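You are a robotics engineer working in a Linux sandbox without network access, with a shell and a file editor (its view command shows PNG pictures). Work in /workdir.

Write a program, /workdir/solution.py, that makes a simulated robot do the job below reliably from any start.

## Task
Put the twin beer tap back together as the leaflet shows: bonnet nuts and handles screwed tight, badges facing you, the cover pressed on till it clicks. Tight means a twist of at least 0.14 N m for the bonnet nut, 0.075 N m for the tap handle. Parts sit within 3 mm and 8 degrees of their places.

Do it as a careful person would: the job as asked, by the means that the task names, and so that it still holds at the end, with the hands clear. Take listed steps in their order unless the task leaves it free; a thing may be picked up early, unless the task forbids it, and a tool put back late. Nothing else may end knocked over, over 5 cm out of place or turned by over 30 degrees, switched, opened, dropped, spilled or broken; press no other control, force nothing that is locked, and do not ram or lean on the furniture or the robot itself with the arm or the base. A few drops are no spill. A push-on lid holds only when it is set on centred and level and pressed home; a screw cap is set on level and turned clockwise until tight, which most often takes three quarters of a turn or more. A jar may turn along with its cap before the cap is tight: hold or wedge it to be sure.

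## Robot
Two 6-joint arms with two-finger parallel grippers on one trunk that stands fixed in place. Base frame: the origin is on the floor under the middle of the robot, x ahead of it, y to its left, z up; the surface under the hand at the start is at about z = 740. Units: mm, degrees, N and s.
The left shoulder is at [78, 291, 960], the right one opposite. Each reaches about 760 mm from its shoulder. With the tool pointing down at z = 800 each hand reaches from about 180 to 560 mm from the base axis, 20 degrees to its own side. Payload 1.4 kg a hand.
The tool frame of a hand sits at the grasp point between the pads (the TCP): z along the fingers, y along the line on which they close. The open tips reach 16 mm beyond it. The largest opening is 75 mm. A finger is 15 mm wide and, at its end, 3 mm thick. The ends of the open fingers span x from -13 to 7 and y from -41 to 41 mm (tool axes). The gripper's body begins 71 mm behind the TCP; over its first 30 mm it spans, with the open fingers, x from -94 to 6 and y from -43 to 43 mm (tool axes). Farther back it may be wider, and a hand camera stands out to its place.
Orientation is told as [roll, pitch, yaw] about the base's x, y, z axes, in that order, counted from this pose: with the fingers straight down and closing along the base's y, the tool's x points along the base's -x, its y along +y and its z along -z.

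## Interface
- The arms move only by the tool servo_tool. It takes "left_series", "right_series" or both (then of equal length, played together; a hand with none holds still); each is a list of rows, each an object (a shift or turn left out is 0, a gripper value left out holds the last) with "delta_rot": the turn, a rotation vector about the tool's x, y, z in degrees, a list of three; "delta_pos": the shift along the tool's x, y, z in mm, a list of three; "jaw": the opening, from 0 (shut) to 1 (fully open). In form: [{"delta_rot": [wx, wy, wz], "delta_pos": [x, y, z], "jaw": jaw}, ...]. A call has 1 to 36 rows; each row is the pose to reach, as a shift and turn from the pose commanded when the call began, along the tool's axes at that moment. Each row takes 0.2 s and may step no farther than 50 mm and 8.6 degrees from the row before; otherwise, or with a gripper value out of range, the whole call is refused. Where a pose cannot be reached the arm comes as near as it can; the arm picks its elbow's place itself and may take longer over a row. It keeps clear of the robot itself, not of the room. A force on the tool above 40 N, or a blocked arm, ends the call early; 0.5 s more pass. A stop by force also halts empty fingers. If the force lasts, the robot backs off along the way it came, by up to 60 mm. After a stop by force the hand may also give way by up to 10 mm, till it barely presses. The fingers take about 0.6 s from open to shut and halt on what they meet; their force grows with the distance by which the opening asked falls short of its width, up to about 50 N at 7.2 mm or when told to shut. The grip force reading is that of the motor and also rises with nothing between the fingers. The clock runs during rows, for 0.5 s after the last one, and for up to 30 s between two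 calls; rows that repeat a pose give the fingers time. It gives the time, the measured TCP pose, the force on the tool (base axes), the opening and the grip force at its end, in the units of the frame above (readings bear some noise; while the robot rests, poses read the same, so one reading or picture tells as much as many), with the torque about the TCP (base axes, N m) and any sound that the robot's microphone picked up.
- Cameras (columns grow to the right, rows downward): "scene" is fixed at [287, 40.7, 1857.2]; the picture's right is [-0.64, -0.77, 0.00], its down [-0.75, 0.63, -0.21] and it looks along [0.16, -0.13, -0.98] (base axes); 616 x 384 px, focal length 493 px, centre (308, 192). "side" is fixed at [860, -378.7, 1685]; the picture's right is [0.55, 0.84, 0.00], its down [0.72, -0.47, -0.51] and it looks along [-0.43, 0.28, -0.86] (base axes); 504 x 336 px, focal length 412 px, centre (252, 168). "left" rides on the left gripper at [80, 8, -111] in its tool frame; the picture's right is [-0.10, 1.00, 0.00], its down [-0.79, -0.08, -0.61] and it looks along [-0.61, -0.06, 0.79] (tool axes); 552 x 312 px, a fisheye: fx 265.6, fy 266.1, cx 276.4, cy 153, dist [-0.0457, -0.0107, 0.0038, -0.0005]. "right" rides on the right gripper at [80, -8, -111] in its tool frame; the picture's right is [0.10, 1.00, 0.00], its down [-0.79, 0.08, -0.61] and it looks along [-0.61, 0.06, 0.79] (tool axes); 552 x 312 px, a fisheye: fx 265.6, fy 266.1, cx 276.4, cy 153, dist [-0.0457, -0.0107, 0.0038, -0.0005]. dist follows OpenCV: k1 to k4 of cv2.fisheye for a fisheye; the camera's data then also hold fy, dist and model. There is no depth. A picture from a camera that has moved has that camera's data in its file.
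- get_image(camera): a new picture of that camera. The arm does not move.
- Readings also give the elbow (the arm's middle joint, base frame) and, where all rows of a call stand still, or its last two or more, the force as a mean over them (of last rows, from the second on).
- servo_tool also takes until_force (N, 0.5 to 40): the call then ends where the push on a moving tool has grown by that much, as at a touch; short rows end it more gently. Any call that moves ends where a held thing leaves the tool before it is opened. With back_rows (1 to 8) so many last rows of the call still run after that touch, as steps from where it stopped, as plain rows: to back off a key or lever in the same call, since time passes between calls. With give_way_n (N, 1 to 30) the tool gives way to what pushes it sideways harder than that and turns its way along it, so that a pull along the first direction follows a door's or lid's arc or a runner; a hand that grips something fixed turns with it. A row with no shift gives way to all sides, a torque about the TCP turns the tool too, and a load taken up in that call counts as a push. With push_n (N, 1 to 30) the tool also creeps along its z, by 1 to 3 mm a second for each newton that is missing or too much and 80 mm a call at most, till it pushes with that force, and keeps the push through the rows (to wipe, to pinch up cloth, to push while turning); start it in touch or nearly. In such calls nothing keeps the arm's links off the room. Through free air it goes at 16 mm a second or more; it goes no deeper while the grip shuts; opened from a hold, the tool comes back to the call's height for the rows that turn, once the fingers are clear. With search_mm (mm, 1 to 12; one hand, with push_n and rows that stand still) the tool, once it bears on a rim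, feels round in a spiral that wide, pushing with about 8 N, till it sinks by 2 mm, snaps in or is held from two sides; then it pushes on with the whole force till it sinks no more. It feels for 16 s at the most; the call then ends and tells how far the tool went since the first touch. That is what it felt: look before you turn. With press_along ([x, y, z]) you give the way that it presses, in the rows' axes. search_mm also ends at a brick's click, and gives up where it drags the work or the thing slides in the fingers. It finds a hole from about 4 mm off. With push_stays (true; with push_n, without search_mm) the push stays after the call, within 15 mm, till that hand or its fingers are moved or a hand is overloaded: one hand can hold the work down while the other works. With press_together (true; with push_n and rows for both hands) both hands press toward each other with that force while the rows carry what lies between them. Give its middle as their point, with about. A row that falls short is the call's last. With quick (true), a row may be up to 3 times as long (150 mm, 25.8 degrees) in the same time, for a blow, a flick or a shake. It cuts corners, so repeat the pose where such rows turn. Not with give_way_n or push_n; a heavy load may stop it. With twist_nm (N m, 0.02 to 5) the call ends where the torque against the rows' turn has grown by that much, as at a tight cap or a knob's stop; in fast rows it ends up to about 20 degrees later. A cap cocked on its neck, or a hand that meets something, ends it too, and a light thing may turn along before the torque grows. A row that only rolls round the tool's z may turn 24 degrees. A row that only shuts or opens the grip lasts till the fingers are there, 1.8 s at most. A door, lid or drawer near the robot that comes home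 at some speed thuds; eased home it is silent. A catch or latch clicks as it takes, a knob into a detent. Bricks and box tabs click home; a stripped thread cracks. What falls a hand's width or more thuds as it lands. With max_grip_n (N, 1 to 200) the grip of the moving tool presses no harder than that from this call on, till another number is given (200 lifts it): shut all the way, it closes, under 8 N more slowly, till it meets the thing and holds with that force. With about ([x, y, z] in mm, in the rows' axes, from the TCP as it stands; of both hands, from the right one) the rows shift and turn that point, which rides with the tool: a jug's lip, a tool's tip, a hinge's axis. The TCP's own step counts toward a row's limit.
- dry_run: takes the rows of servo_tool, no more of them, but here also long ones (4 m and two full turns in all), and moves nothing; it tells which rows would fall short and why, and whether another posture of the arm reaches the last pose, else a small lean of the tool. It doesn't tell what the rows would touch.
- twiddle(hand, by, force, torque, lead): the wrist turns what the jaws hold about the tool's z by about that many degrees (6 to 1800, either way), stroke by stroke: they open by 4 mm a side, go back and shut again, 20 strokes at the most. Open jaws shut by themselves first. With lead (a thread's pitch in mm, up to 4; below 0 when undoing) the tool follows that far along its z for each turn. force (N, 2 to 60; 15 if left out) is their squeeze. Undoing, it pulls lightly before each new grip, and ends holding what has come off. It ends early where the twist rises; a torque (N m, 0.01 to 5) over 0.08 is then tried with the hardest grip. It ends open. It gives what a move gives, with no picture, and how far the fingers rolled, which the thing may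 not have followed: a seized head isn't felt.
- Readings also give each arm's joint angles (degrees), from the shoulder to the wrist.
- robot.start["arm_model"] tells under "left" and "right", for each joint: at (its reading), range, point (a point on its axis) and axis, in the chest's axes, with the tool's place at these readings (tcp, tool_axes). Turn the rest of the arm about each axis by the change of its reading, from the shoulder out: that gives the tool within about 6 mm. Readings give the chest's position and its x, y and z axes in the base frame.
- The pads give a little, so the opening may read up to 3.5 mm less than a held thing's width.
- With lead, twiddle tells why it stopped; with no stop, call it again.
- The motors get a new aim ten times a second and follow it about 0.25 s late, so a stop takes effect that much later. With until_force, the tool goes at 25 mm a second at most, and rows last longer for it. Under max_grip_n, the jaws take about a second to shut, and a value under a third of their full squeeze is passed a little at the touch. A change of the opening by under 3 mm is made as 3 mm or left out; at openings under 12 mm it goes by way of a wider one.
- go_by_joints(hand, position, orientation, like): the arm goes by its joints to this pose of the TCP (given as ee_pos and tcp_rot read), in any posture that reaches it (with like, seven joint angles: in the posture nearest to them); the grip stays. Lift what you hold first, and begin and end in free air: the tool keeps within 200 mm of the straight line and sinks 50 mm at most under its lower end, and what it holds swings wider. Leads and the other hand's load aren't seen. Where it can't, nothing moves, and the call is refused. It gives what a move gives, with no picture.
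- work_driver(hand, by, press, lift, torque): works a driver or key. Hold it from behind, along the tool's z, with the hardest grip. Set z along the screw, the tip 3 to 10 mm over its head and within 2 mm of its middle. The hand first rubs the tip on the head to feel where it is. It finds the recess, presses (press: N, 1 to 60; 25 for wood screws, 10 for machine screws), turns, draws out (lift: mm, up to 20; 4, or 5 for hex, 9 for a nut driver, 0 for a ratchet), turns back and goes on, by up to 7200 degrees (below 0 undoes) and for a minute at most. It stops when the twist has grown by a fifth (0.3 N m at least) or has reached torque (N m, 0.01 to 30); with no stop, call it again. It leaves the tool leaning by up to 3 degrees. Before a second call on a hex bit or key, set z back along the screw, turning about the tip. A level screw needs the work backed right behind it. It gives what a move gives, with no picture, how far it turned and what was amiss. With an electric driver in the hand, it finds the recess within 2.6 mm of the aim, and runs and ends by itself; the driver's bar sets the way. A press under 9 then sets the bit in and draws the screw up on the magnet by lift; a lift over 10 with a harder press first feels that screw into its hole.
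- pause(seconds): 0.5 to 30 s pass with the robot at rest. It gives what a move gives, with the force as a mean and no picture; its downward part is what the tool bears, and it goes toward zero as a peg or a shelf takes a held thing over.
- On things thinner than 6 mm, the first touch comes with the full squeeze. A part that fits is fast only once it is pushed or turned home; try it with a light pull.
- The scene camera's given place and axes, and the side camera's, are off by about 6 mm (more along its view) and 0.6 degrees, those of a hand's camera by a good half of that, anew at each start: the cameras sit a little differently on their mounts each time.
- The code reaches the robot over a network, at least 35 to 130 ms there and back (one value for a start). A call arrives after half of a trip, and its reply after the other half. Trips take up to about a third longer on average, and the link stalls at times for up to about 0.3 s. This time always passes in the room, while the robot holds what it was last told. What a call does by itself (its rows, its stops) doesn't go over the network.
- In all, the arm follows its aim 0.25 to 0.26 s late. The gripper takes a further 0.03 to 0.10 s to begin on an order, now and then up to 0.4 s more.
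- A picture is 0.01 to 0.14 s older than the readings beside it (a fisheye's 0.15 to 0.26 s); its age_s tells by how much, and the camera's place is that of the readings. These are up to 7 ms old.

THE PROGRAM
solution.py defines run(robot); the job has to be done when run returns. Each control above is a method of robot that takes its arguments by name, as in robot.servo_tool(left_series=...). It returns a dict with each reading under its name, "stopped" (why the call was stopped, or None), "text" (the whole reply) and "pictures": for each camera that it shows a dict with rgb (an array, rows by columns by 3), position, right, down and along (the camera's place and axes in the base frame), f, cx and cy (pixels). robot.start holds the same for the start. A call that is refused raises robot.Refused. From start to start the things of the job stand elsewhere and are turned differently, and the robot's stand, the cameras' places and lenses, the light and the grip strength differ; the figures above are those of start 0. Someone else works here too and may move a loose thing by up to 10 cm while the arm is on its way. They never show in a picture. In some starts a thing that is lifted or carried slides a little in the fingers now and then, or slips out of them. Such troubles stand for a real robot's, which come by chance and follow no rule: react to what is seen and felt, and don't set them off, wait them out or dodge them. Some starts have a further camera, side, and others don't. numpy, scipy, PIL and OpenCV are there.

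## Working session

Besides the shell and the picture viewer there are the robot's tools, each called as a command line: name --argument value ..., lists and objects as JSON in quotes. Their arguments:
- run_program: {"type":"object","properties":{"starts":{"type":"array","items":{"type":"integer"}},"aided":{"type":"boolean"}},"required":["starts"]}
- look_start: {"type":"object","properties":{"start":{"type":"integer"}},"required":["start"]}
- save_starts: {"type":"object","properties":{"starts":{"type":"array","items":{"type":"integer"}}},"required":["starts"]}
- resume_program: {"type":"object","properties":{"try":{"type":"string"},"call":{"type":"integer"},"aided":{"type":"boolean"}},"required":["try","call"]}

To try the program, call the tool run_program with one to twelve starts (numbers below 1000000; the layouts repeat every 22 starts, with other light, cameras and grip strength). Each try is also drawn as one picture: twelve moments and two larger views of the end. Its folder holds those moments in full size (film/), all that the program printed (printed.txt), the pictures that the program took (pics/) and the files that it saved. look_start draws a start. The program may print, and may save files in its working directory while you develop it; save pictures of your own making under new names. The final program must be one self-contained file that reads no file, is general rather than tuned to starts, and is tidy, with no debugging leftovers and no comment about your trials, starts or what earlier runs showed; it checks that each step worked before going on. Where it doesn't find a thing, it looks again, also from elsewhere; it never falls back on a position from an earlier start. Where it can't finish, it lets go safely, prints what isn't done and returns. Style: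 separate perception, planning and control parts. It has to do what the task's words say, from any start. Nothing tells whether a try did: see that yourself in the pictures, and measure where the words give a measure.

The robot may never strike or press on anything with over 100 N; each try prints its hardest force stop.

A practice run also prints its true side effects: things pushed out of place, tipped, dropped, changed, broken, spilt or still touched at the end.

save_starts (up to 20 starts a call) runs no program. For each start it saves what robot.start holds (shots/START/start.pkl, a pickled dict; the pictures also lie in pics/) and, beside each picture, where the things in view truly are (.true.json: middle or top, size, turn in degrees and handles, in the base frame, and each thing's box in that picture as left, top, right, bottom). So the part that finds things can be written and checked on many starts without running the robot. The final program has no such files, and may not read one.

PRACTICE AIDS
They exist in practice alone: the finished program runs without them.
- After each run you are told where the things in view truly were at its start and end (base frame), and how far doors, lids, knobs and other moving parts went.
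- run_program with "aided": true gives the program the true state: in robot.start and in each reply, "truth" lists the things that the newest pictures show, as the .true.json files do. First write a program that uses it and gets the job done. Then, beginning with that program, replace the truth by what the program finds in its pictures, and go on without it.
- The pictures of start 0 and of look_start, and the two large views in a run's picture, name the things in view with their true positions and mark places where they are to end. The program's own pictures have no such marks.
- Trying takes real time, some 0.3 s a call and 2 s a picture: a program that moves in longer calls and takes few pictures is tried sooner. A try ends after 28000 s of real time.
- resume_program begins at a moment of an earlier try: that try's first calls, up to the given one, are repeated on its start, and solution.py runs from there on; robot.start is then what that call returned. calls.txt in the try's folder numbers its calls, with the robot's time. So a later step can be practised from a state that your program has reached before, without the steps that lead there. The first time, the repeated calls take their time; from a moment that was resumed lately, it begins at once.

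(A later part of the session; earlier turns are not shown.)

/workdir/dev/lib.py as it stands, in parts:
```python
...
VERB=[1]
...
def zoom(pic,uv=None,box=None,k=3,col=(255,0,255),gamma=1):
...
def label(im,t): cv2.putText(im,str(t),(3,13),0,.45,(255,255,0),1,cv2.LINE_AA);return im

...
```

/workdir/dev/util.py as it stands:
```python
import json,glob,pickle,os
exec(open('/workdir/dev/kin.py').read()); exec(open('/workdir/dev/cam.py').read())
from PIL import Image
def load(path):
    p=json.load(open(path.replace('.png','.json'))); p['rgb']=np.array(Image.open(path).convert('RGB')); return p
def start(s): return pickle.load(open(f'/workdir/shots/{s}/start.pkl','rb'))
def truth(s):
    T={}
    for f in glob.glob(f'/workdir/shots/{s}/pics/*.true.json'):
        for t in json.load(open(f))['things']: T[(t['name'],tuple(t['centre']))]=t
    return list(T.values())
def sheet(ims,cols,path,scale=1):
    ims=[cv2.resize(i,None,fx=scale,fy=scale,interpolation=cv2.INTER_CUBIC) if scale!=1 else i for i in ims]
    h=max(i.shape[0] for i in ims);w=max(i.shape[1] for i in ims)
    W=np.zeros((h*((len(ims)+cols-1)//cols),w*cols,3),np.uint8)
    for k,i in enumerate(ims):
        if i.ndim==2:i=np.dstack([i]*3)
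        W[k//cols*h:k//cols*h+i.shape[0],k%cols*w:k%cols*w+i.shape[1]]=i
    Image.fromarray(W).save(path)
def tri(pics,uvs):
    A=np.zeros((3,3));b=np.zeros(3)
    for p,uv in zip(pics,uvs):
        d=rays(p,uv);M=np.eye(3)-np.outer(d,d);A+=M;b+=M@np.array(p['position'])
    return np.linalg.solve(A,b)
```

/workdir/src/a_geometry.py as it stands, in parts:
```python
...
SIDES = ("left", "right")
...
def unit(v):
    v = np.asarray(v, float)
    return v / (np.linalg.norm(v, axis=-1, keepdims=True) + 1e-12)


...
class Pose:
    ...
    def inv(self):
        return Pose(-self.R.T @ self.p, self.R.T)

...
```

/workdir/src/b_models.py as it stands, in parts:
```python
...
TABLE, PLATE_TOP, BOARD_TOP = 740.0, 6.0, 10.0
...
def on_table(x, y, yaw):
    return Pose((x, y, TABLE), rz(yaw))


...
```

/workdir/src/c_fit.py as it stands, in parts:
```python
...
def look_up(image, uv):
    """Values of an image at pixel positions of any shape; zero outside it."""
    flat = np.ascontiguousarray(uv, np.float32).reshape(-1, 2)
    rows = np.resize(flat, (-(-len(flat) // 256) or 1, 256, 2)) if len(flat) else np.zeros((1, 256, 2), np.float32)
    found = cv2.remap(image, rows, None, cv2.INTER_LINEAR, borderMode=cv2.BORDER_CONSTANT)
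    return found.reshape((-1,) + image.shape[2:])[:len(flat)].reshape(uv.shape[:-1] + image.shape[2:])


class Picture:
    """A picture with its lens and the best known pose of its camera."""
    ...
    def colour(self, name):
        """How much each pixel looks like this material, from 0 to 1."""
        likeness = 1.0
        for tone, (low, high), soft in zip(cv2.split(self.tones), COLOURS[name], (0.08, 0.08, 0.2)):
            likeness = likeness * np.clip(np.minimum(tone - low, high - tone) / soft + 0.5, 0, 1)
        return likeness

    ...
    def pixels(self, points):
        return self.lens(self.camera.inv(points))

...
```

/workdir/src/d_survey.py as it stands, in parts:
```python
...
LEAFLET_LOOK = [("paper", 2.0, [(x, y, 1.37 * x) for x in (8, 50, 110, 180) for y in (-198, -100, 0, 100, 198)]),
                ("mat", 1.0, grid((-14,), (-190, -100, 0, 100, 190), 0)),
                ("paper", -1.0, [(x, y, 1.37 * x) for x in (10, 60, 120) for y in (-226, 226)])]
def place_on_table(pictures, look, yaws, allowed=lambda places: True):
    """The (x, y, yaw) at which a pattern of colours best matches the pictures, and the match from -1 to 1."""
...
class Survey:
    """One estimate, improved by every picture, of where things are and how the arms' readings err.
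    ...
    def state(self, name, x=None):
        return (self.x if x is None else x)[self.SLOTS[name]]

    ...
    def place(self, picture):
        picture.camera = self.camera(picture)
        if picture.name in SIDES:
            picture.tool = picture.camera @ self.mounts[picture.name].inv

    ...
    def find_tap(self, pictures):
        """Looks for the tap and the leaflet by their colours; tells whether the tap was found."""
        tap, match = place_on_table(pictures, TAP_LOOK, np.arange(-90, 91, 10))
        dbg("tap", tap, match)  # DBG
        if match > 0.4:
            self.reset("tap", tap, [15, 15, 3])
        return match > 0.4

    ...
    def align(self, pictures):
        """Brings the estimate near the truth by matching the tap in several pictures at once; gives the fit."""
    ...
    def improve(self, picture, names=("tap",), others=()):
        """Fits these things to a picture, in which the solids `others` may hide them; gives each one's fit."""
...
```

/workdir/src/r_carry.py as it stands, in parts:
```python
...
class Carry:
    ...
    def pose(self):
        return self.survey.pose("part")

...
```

View /workdir/v/a.png

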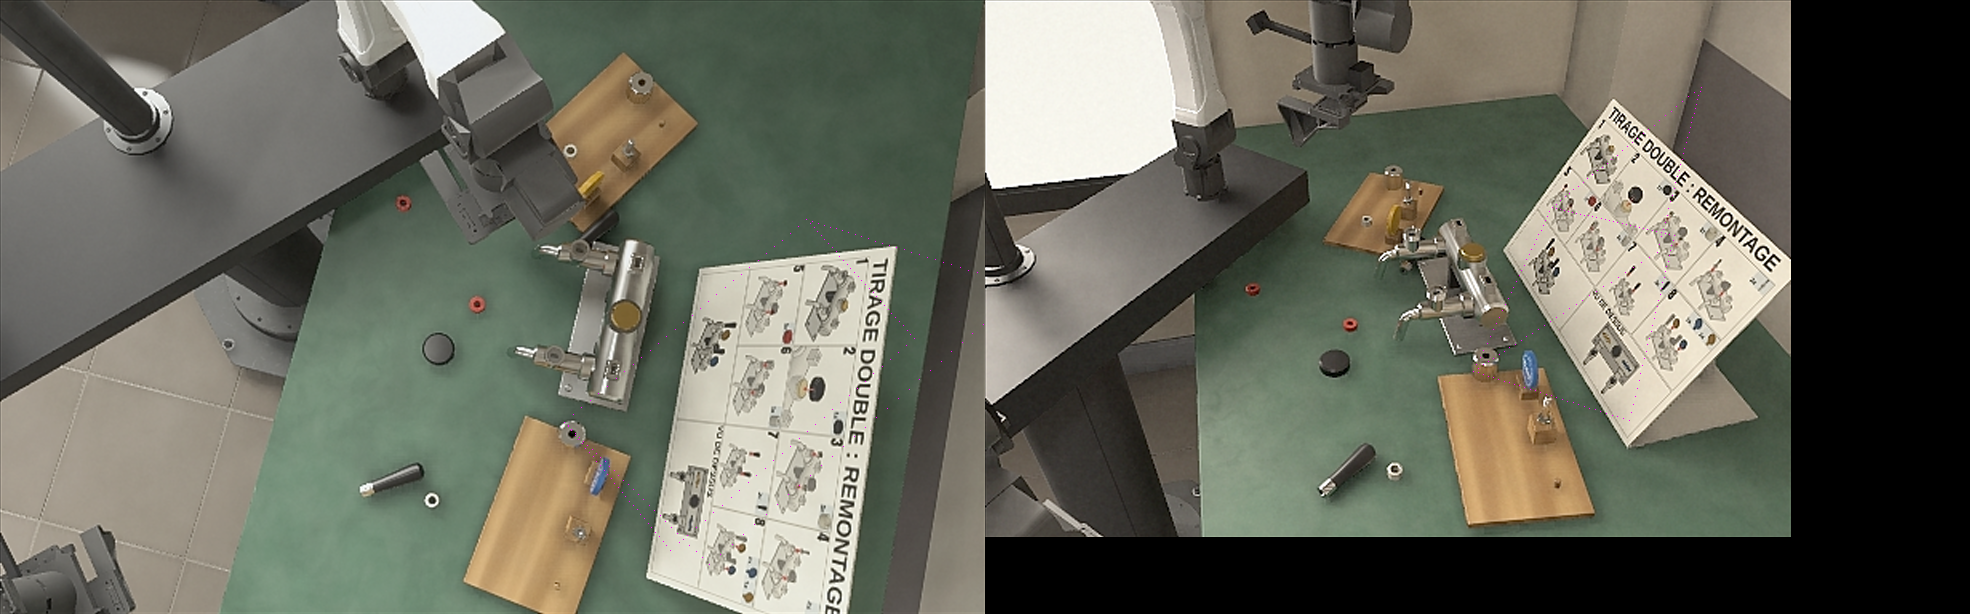

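```bash
cd /workdir && sed -n 1,238p src/c_fit.py; sed -n '/^class Box/,$p' src/a_geometry.py
```

```text
# ----------------------------------------------------------------------------
# Perception: pictures, and fitting the edges of a model to them
# ----------------------------------------------------------------------------

ANY = (-9.0, 9.0)
COLOURS = {"mat": ((-0.2, 0.11), (-0.15, 0.15), ANY), "wood": ((0.36, 0.66), (-0.42, -0.08), ANY),
           "brass": ((0.3, 0.7), (-1.0, -0.3), ANY), "grey": ((0.12, 0.4), (-0.12, 0.3), ANY),
           "paper": ((0.12, 0.4), (-0.15, 0.25), (0.25, 9.0)), "red": ((0.7, 9.0), (-0.3, 0.4), ANY),
           "black": ((0.09, 0.4), (-0.1, 0.35), (-9.0, 0.0)), "white": ((0.1, 0.38), (-0.1, 0.3), (0.1, 9.0)),
           "yellow": ((0.3, 0.75), (-9.0, -0.55), ANY), "blue": ((-9.0, 0.15), (0.3, 9.0), ANY)}


def look_up(image, uv):
    """Values of an image at pixel positions of any shape; zero outside it."""
    flat = np.ascontiguousarray(uv, np.float32).reshape(-1, 2)
    rows = np.resize(flat, (-(-len(flat) // 256) or 1, 256, 2)) if len(flat) else np.zeros((1, 256, 2), np.float32)
    found = cv2.remap(image, rows, None, cv2.INTER_LINEAR, borderMode=cv2.BORDER_CONSTANT)
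    return found.reshape((-1,) + image.shape[2:])[:len(flat)].reshape(uv.shape[:-1] + image.shape[2:])


class Picture:
    """A picture with its lens and the best known pose of its camera."""

    def __init__(self, name, data):
        self.rgb = np.asarray(data["rgb"])[..., :3]
        self.data = {k: v for k, v in data.items() if k != "rgb"}  # DBG
        self.focal = np.array([data["f"], data.get("fy", data["f"])], float)
        self.middle = np.array([data["cx"], data["cy"]], float)
        self.dist = list(data["dist"]) if data.get("model") == "fisheye" else None
        left, _, right = np.linalg.svd(np.array([data["right"], data["down"], data["along"]], float).T)
        self.camera = Pose(data["position"], left @ right)
        self.given, self.name = self.camera, name
        self.joints = self.tool = self.width = None
        self.free = np.zeros(self.rgb.shape[:2], np.float32)
        self.free[2:-2, 2:-2] = 1
        if self.dist:
            v, u = np.mgrid[:self.rgb.shape[0], :self.rgb.shape[1]]
            self.free[np.hypot(u - self.middle[0], v - self.middle[1]) > self.focal[0]] = 0
        self.inside = self.free.copy()
        red, green, blue = cv2.split(self.smoothed())
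        light = (red + green + blue) / 3
        level = cv2.GaussianBlur(light, (0, 0), 4)[..., None] + 20
        layers = np.dstack([0.7 * light, 1.6 * (red - green), 1.2 * (blue - green)])
        self.slope_u = cv2.Sobel(layers, cv2.CV_32F, 1, 0) / (8 * level)
        self.slope_v = cv2.Sobel(layers, cv2.CV_32F, 0, 1) / (8 * level)

    def smoothed(self):
        return cv2.GaussianBlur(self.rgb.astype(np.float32), (0, 0), 0.7)

    @cached_property
    def tones(self):
        """Redness, blueness and lightness of each pixel, in logarithms, measured against the green mat."""
        logs = np.log(self.smoothed() + 8)
        tones = np.dstack([logs[..., 0] - logs[..., 1], logs[..., 2] - logs[..., 1], logs.mean(2)])
        samples = tones[::3, ::3].reshape(-1, 3)
        green = samples[(samples[:, 0] < -0.07) & (samples[:, 1] < -0.06) & (samples[:, 2] > 3.3)]
        return tones - (np.median(green, 0) if len(green) > 200 else np.float32([-0.19, -0.19, 4.3]))

    def colour(self, name):
        """How much each pixel looks like this material, from 0 to 1."""
        likeness = 1.0
        for tone, (low, high), soft in zip(cv2.split(self.tones), COLOURS[name], (0.08, 0.08, 0.2)):
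            likeness = likeness * np.clip(np.minimum(tone - low, high - tone) / soft + 0.5, 0, 1)
        return likeness

    def _bend(self, t):
        k, t2 = self.dist, t * t
        return 1 + t2 * (k[0] + t2 * (k[1] + t2 * (k[2] + t2 * k[3])))

    def lens(self, points):
        """Pixels of points given in the camera's frame."""
        if self.dist:
            off = np.hypot(points[..., 0], points[..., 1]) + 1e-9
            t = np.minimum(np.arctan2(off, points[..., 2]), 1.6)
            scale = t * self._bend(t) / off
        else:
            scale = 1 / np.maximum(points[..., 2], 1.0)
        return self.middle + self.focal * points[..., :2] * scale[..., None]

    def pixels(self, points):
        return self.lens(self.camera.inv(points))

    def rays(self, uv):
        flat = (np.asarray(uv, float) - self.middle) / self.focal
        depth = np.ones(flat.shape[:-1])
        if self.dist:
            t = off = np.minimum(np.linalg.norm(flat, axis=-1), 1.3) + 1e-9
            for _ in range(8):
                t = off / self._bend(t)
            depth = off / np.tan(t)
        return unit(np.concatenate([flat, depth[..., None]], -1)) @ self.camera.R.T

    def at_height(self, uv, z):
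        rays = self.rays(uv)
        return self.camera.p + rays * ((z - self.camera.p[2]) / np.minimum(rays[..., 2], -0.02))[..., None]

    def scale_at(self, point):
        """Pixels per millimetre at a point."""
        return self.focal[0] / norm(point - self.camera.p)

    def cover(self, points, margin, mask=None):
        """Marks the outline round these points as hidden."""
        mask, seen = self.free if mask is None else mask, self.camera.inv(points)
        seen = seen[seen[:, 2] > 0]
        if len(seen):
            hull = cv2.convexHull(np.clip(self.lens(seen), -2000, 3000).round().astype(np.int32))
            cv2.fillConvexPoly(mask, hull, 0)
            cv2.polylines(mask, [hull], True, 0, 2 * margin + 1)

    def cover_balls(self, balls):
        for ball, uv in zip(balls, self.pixels(balls[:, :3])):
            if (ball[:3] - self.camera.p) @ self.camera.axis > ball[3] and np.abs(uv).max() < 3000:
                cv2.circle(self.free, tuple(uv.round().astype(int)), round((ball[3] + 18) * self.scale_at(ball[:3])), 0, -1)

    @lru_cache(maxsize=4)
    def directed_edges(self):
        strengths = []
        for nu, nv, _ in circle(16)[:8].astype(np.float32):
            across, along = self.slope_u * nu + self.slope_v * nv, self.slope_v * nu - self.slope_u * nv
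            strength = np.sqrt(np.einsum("ijk,ijk->ij", across, across)) - np.sqrt(np.einsum("ijk,ijk->ij", along, along))
            strengths.append(np.clip(strength, 0, 0.06))
        return strengths

    @lru_cache(maxsize=16)
    def edge_maps(self, blur):
        """For each of eight directions, how much more edge there is near each pixel than farther round it."""
        return np.array([(cv2.GaussianBlur(strength, (0, 0), blur) - cv2.blur(strength, (25, 25))) * self.free
                         for strength in self.directed_edges()])

    def edge_strength(self, uv, normals):
        """How clearly the picture has an edge at these pixels that runs across these normals."""
        du, dv = look_up(self.slope_u, uv), look_up(self.slope_v, uv)
        nu, nv = normals[..., :1].astype(np.float32), normals[..., 1:].astype(np.float32)
        across, along = du * nu + dv * nv, dv * nu - du * nv
        return np.maximum(np.sqrt((across * across).sum(-1)) - 0.7 * np.sqrt((along * along).sum(-1)), 0)


class Outline:
    """Edge points of one thing in one picture, linearised about the thing's pose in the camera's frame."""

    def __init__(self, picture, points, tangents, pose, weight=1.0, masked=True):
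        self.picture, self.pose = picture, pose
        seen = pose(points)
        uv = picture.lens(seen)
        keep = look_up(picture.free if masked else picture.inside, uv) > 0.9
        seen, self.uv = seen[keep], uv[keep]
        slope = np.stack([picture.lens(seen + 0.01 * axis) - self.uv for axis in np.eye(3)], -1) / 0.01
        along = np.einsum("nij,nj->ni", slope, tangents[keep] @ pose.R.T)
        self.normals = unit(along[:, ::-1] * [1, -1])
        self.jacobian = np.concatenate([slope, np.radians(np.cross((seen - pose.p)[:, None], slope))], 2)
        self.weight = np.minimum(np.linalg.norm(along, axis=1) / 1.2, 1.0) * weight

    def profiles(self, reach, step):
        offsets = np.arange(-reach, reach + 1e-6, step)
        uv = self.uv[:, None] + offsets[None, :, None] * self.normals[:, None]
        return offsets, self.picture.edge_strength(uv, self.normals[:, None])

    def edges_near(self, reach):
        """Offsets along the normals, and how likely an edge lies at each (zero except at peaks)."""
        offsets, strength = self.profiles(reach, 0.5)
        before, here, after = strength[:, :-2], strength[:, 1:-1], strength[:, 2:]
        peak = (here > before) & (here >= after)
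        fine = 0.25 * (after - before) / np.maximum(2 * here - before - after, 1e-6)
        return offsets[1:-1] + np.where(peak, fine, 0), np.where(peak, here ** 2 / (here ** 2 + 0.04 ** 2), 0)


def twist_between(a, b):
    spin = b.R @ a.R.T
    return np.r_[b.p - a.p, np.degrees([spin[2, 1] - spin[1, 2], spin[0, 2] - spin[2, 0], spin[1, 0] - spin[0, 1]]) / 2]


def linearised(poses_of, outlines_of, x):
    """The outlines at state x, and how the pixels of each move as x changes."""
    poses = poses_of(x)
    outlines = outlines_of(x, poses)
    nudged = [poses_of(x + 1e-3 * axis) for axis in np.eye(len(x))]
    return outlines, [o.jacobian @ np.array([twist_between(poses[i], n[i]) for n in nudged]).T * 1e3
                      for i, o in enumerate(outlines)]


def edge_doubt(poses_of, outlines_of, mean, covariance):
    """By how many pixels the edges may be off; None if too few are in view."""
    J = np.concatenate(linearised(poses_of, outlines_of, mean)[1]).reshape(-1, len(mean))
    return float(np.sqrt(((J @ covariance) * J).sum(1).mean())) if len(J) > 40 else None


def search_edges(poses_of, outlines_of, mean, covariance, effort=1.0):
    """A state near which model edges lie on picture edges, found by random tries that narrow down."""
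    random, root = np.random.default_rng(0), np.linalg.cholesky(covariance)
    x, best = np.array(mean, float), np.zeros((1, len(mean)))
    for blur, shrink, count in ((3.5, 1.1, 6000), (2.5, 0.4, 3000), (1.8, 0.2, 2000), (1.2, 0.08, 2000)):
        outlines, slopes = linearised(poses_of, outlines_of, x)
        count = round(count * effort)
        tries = best[random.integers(len(best), size=count)] + shrink * random.standard_normal((count, len(x)))
        steps, scores = (mean - x + tries @ root.T).astype(np.float32), -0.004 * (tries ** 2).sum(1)
        thin = slice(None, None, sum(len(o.uv) for o in outlines) // 700 + 1)
        for o, J in zip(outlines, slopes):
            if len(o.uv):
                direction = np.round(np.arctan2(o.normals[thin, 1], o.normals[thin, 0]) * 8 / np.pi).astype(int) % 8
                u, v = (np.clip(steps @ J[thin, k].T.astype(np.float32) + np.float32(o.uv[thin, k] + 0.5), 0,
                                o.picture.free.shape[1 - k] - 1).astype(np.int32) for k in (0, 1))
                scores += o.picture.edge_maps(blur)[direction, v, u] @ o.weight[thin]
        best = tries[np.argsort(-scores)[:8]]
        x = mean + root @ best[0]
    return x


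def fit_edges(poses_of, outlines_of, mean, information, spreads, start=None):
    """Finds the state at which model edges lie on picture edges, under a Gaussian prior.

    poses_of(x) gives each thing's pose in its camera's frame and outlines_of(x, poses) their Outlines.
    The spreads (pixels) narrow from round to round.
    Returns the state, its information matrix and, for each outline, (its weight on edges, its whole weight).
    """
    x = np.array(mean if start is None else start, float)
    posterior, support = information, []
    for spread in spreads:
        outlines, slopes = linearised(poses_of, outlines_of, x)
        J = np.concatenate([np.einsum("ni,nij->nj", o.normals, slope) for o, slope in zip(outlines, slopes)])
        weight = np.concatenate([o.weight for o in outlines])
        if len(J) < 8:
            return x, information, [(0.0, 0.0)] * len(outlines)
        offsets, likely = (np.concatenate(part) for part in zip(*(o.edges_near(2.5 * spread + 1) for o in outlines)))
        step = np.zeros(len(x))
        for _ in range(6):
            share = likely * np.exp(-0.5 * ((offsets - (J @ step)[:, None]) / spread) ** 2)
            total = share.sum(1)
            found = total / (total + 0.15)
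            pull = found * weight / spread ** 2 / 3
            posterior = information + J.T @ (J * pull[:, None])
            target = (share * offsets).sum(1) / (total + 1e-9)
            step = np.linalg.solve(posterior, J.T @ (pull * target) + information @ (mean - x))
        x = x + step
        ends = np.cumsum([len(o.uv) for o in outlines])[:-1]
        support = [(float(a @ b), float(b.sum())) for a, b in zip(np.split(found, ends), np.split(weight, ends))]
    return x, posterior, support
class Box:
    """A box between two corners; its edges show in pictures unless step is None."""

    def __init__(self, low, high, step=4.0, solid=True, top_only=False):
        low, high = np.minimum(low, high).astype(float), np.maximum(low, high).astype(float)
        corners = np.array([[x, y, z] for x in (low[0], high[0]) for y in (low[1], high[1]) for z in (low[2], high[2])])
        self.hulls = [corners] if solid else []
        self.solids = [hull_planes(hull) for hull in self.hulls]
        lines = [line_points(corners[i], corners[i | bit], step) for i in range(8) for bit in (1, 2, 4)
                 if step and not i & bit and (i & 1 or not top_only)]
        self.lines = [np.concatenate(part) for part in zip(*lines)] if lines else [np.zeros((0, 3))] * 2

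    def edges(self, eye):
        return self.lines


class Turned:
    """A turned solid. The profile's (radius, height) points run from the foot outward and up to the top."""

    def __init__(self, profile, pose=Pose(), step=2.5, smooth=(), solid=True):
        self.profile, self.pose, self.step = np.array(profile, float), pose, step
        self.runs = np.diff(self.profile, axis=0)
        self.normals = unit(self.runs[:, ::-1] * [1, -1])
        self.hulls = []
        if solid:
            rising = np.flatnonzero(self.runs[:, 1] > 0)
            for group in np.split(rising, np.flatnonzero(np.diff(rising) > 1) + 1):
                levels = self.profile[group[0]:group[-1] + 2]
                self.hulls.append(pose(np.concatenate([circle(12) * r + z * UP for r, z in levels])))
        self.solids = [hull_planes(hull) for hull in self.hulls]
        rings = [(k, circle(max(12, round(2 * np.pi * self.profile[k, 0] / step))))
                 for k in range(1, len(self.profile) - 1)] if step else []
        self.index = np.concatenate([np.full(len(ring), k) for k, ring in rings] or [np.zeros(0, int)])
        self.outward = np.concatenate([ring for _, ring in rings] or [np.zeros((0, 3))])
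        self.points = self.outward * self.profile[self.index, :1] + self.profile[self.index, 1:] * UP
        self.sharp = ~np.isin(self.index, smooth)

    def edges(self, eye):
        """Points and tangents of the creases and the outline as seen from `eye`."""
        if not self.step:
            return self.points, self.points
        eye = self.pose.inv(eye)
        sight = eye - self.points
        sight = np.stack([(sight * self.outward).sum(1), sight[:, 2]], 1)
        below = (sight * self.normals[self.index - 1]).sum(1) > 0
        above = (sight * self.normals[self.index]).sum(1) > 0
        keep = (below != above) | (below & above & self.sharp)
        points, tangents = [self.points[keep]], [self.outward[keep][:, [1, 0, 2]] * [-1, 1, 0]]
        distance, bearing = math.hypot(eye[0], eye[1]) + 1e-9, math.atan2(eye[1], eye[0])
        for start, run, (nr, nz) in zip(self.profile, self.runs, self.normals):
            graze = (nr * start[0] - nz * (eye[2] - start[1])) / (nr * distance) if nr > 0.2 else 2.0
            if abs(graze) < 1 and norm(run) > 0.6 * self.step:
                for a in (bearing + math.acos(graze), bearing - math.acos(graze)):
                    plane = np.array([[math.cos(a), math.sin(a), 0], [0, 0, 1]])
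                    line = line_points(start @ plane, (start + run) @ plane, self.step)
                    points.append(line[0])
                    tangents.append(line[1])
        return self.pose(np.concatenate(points)), np.concatenate(tangents) @ self.pose.R.T


def rod(radius, low, high, pose=Pose(), **options):
    return Turned([(0, low), (radius, low), (radius, high), (0, high)], pose, **options)


class Solids:
    """A set of convex solids, each given by its planes."""

    def __init__(self, solids):
        self.list = list(solids)
        self.planes = np.concatenate(self.list or [np.array([[0, 0, 1, 1e6]])]).astype(np.float32)
        self.starts = np.cumsum([0] + [len(s) for s in self.list[:-1]])

    def distance(self, points):
        """For each point, no more than its distance to the nearest solid; negative inside."""
        if len(points) > 4000:
            return np.concatenate([self.distance(part) for part in np.array_split(points, len(points) // 2000)])
        heights = self.planes[:, :3] @ np.asarray(points, np.float32).T + self.planes[:, 3:]
        return np.maximum.reduceat(heights, self.starts, axis=0).min(0)

    def hide(self, points, eye, shrink=0.3):
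        """Which points cannot be seen from `eye`."""
        at_point = self.planes[:, :3] @ np.asarray(points, np.float32).T + self.planes[:, 3:] + shrink
        at_eye = (self.planes[:, :3] @ np.asarray(eye, np.float32) + self.planes[:, 3] + shrink)[:, None]
        crossing = at_point / (at_point - at_eye + 1e-9)
        enter = np.where(at_point > 0, np.where(at_eye > 0, 2.0, crossing), 0.0)
        leave = np.where(at_eye > 0, crossing, 1.0)
        enter = np.maximum.reduceat(enter, self.starts, axis=0)
        return (enter < np.minimum(np.minimum.reduceat(leave, self.starts, axis=0), 1.0)).any(0)


def moved_solids(solids, pose):
    moved = []
    for planes in solids:
        normals = planes[:, :3] @ pose.R.T
        moved.append(np.column_stack([normals, planes[:, 3] - normals @ pose.p]))
    return moved


class Fixed:
    """A shape as a piece of a larger one."""

    def __init__(self, shape, pose):
        self.shape, self.pose = shape, pose
        self.hulls, self.solids = [pose(hull) for hull in shape.hulls], moved_solids(shape.solids, pose)

    def edges(self, eye):
        points, tangents = self.shape.edges(self.pose, eye)
        return self.pose(points), tangents @ self.pose.R.T


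class Shape:
    """A rigid thing made of boxes and turned solids."""

    def __init__(self, *pieces):
        self.pieces = pieces
        self.hulls = [hull for piece in pieces for hull in piece.hulls]
        self.solids = [solid for piece in pieces for solid in piece.solids]
        self.body = Solids(self.solids)
        corners = np.concatenate(self.hulls)
        self.middle = (corners.min(0) + corners.max(0)) / 2

    def edges(self, pose, eye):
        """The edge points and tangents, in the shape's own frame, that it does not hide itself."""
        eye = pose.inv(eye)
        points, tangents = (np.concatenate(part) for part in zip(*(piece.edges(eye) for piece in self.pieces)))
        seen = ~self.body.hide(points, eye)
        return points[seen], tangents[seen]

    def at(self, pose):
        """The planes of its solids when it has this pose."""
        return moved_solids(self.solids, pose)
```

```bash
cd /workdir && cat > /tmp/t3.py <<'EOF'
from lib import *
from scipy.optimize import minimize
VERB[0]=0
ims=[]
for s in map(int,sys.argv[1:]):
    d=start(s);P=[Picture(n,d['pictures'][n]) for n in d['pictures'] if n not in SIDES];S=Survey()
    for p in P:S.place(p)
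    S.find_tap(P[:1])
    for p in P:S.align([p]);S.improve(p)
    tap,yaw=S.pose('tap'),S.state('tap')[2]
    L,m=place_on_table(P,LEAFLET_LOOK,yaw+np.arange(-30,31,10),lambda pl:np.abs(tap.inv(pl)[:,:2]-[280,0]).max(1)<220)
    H=[Picture(n,d['pictures'][n]) for n in SIDES][:0]
    def quad(v): return on_table(*v[:3])(np.array([(0,-v[3],0),(0,v[3],0),(v[4],v[3],v[5]),(v[4],-v[3],v[5])]))
    def pts(v):
        q=quad(v);return np.concatenate([np.linspace(q[i],q[(i+1)%4],40) for i in range(4)]),np.repeat(unit(np.roll(q,-1,0)-q),40,0)
    def cost(v,b):
        a,t=pts(v);c=0
        for p in P:
            uv=p.pixels(a);n=unit((p.pixels(a+t)-uv)[:,::-1]*[1,-1]);e=G[p.name,b];c-=((look_up(e,uv+n*1.5*b)-look_up(e,uv-n*1.5*b))).mean()*np.sign((look_up(e,uv+n*1.5*b)-look_up(e,uv-n*1.5*b)).mean())
        return c+1e-5*(v[5]-v[4]*1.37)**2*(len(P)==1)
    G={(p.name,b):cv2.GaussianBlur(p.colour('paper').astype(np.float32),(0,0),b*.7) for p in P for b in(4,2,1)}
    v=np.r_[L,212,185,255]
    for b in (4,2,1): v=minimize(cost,v,args=(b,),method='Powell').x
    print(s,len(P),'first',L.round(),round(m,2),'fit',v.round(1),'in tap',tap.inv(np.r_[v[:2],TABLE])[:2].round(),round(v[2]-yaw),round(cost(v,1),2),flush=True)
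    ims.append(label(zoom(P[0],P[0].pixels(pts(v)[0]),k=.75,col=(255,0,0)),s))
sheet(ims[:9],3,'/workdir/v/a.png')
EOF
dev/py /tmp/t3.py $(seq 0 19)
```

```text
0 2 first [757. -12.   3.] 0.76 fit [751.2 -19.2   2.7 209.9 153.6 264. ] in tap [172.  44.] 3 -0.88
1 2 first [ 683. -138.   -5.] 0.77 fit [ 681.7 -129.1   -6.1  211.2  153.9  267.7] in tap [ 150. -120.] -6 -1.28
2 2 first [ 698. -104.   -6.] 0.71 fit [ 700.5 -104.9   -6.9  213.   153.1  264.6] in tap [171. -90.] -7 -1.26
3 2 first [700. -92.   4.] 0.88 fit [706.6 -82.3   2.2 211.8 150.8 262.2] in tap [172. -71.] 2 -1.19
4 2 first [625. 403.  47.] 0.77 fit [633.8 402.6  46.9 212.3 151.1 266.8] in tap [ 102. -104.] 2 -1.4
5 2 first [ 714. -246.    6.] 0.67 fit [ 716.  -240.7    5.7  211.7  152.5  269.8] in tap [ 178. -136.] 6 -1.1
6 2 first [700. -49.   7.] 0.68 fit [704.  -44.2   7.5 211.2 141.1 239.7] in tap [74. 21.] 8 -1.13
7 2 first [ 704. -236.  -12.] 0.63 fit [ 704.  -232.1  -12.6  212.2  154.   258.2] in tap [121. -69.] -12 -1.4
8 2 first [ 638. -110.   10.] 0.79 fit [ 638.2 -112.8    9.9  214.5  146.8  244.5] in tap [96. -7.] 10 -1.25
9 2 first [698. -48.   0.] 0.61 fit [702.9 -54.8   1.7 213.  143.1 249.5] in tap [126. -52.] 2 -1.0
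10 2 first [763. -10.   7.] 0.76 fit [764.3 -17.7   6.9 212.8 153.  260.7] in tap [174. -58.] 8 -1.1
11 2 first [ 651. -147.    7.] 0.89 fit [ 657.7 -150.4    6.9  212.8  155.9  263.6] in tap [131. -87.] 7 -0.97
12 2 first [ 761. -222.    3.] 0.67 fit [ 762.6 -224.5    2.2  211.8  151.2  268.4] in tap [181. -65.] 2 -1.17
13 2 first [ 731. -100.   -5.] 0.49 fit [751.5 -89.  -10.2 211.9 162.1 280.6] in tap [170.  69.] -10 -1.09
14 2 first [ 652. -191.   20.] 0.73 fit [ 655.  -195.8   20.3  211.3  151.8  265.6] in tap [122. -30.] 20 -1.37
15 2 first [725.  87.  -4.] 0.78 fit [735.9  87.8  -7.2 211.  142.1 273.9] in tap [154.  50.] -7 -1.14
16 2 first [702.  32.  -2.] 0.65 fit [705.   40.4  -4.4 214.8 159.7 237.6] in tap [178.  97.] -4 -1.08
17 2 first [692.   5.   4.] 0.83 fit [695.4   8.4   4.6 210.3 146.7 276.1] in tap [117.  18.] 5 -1.23
18 2 first [ 621. -251.   -6.] 0.81 fit [ 622.7 -254.7   -6.3  212.   153.2  265.6] in tap [ 94. -98.] -6 -1.04
19 2 first [ 721. -222.    9.] 0.53 fit [ 721.7 -211.1    6.1  207.   163.1  254.7] in tap [ 135. -104.] 6 -0.72
```

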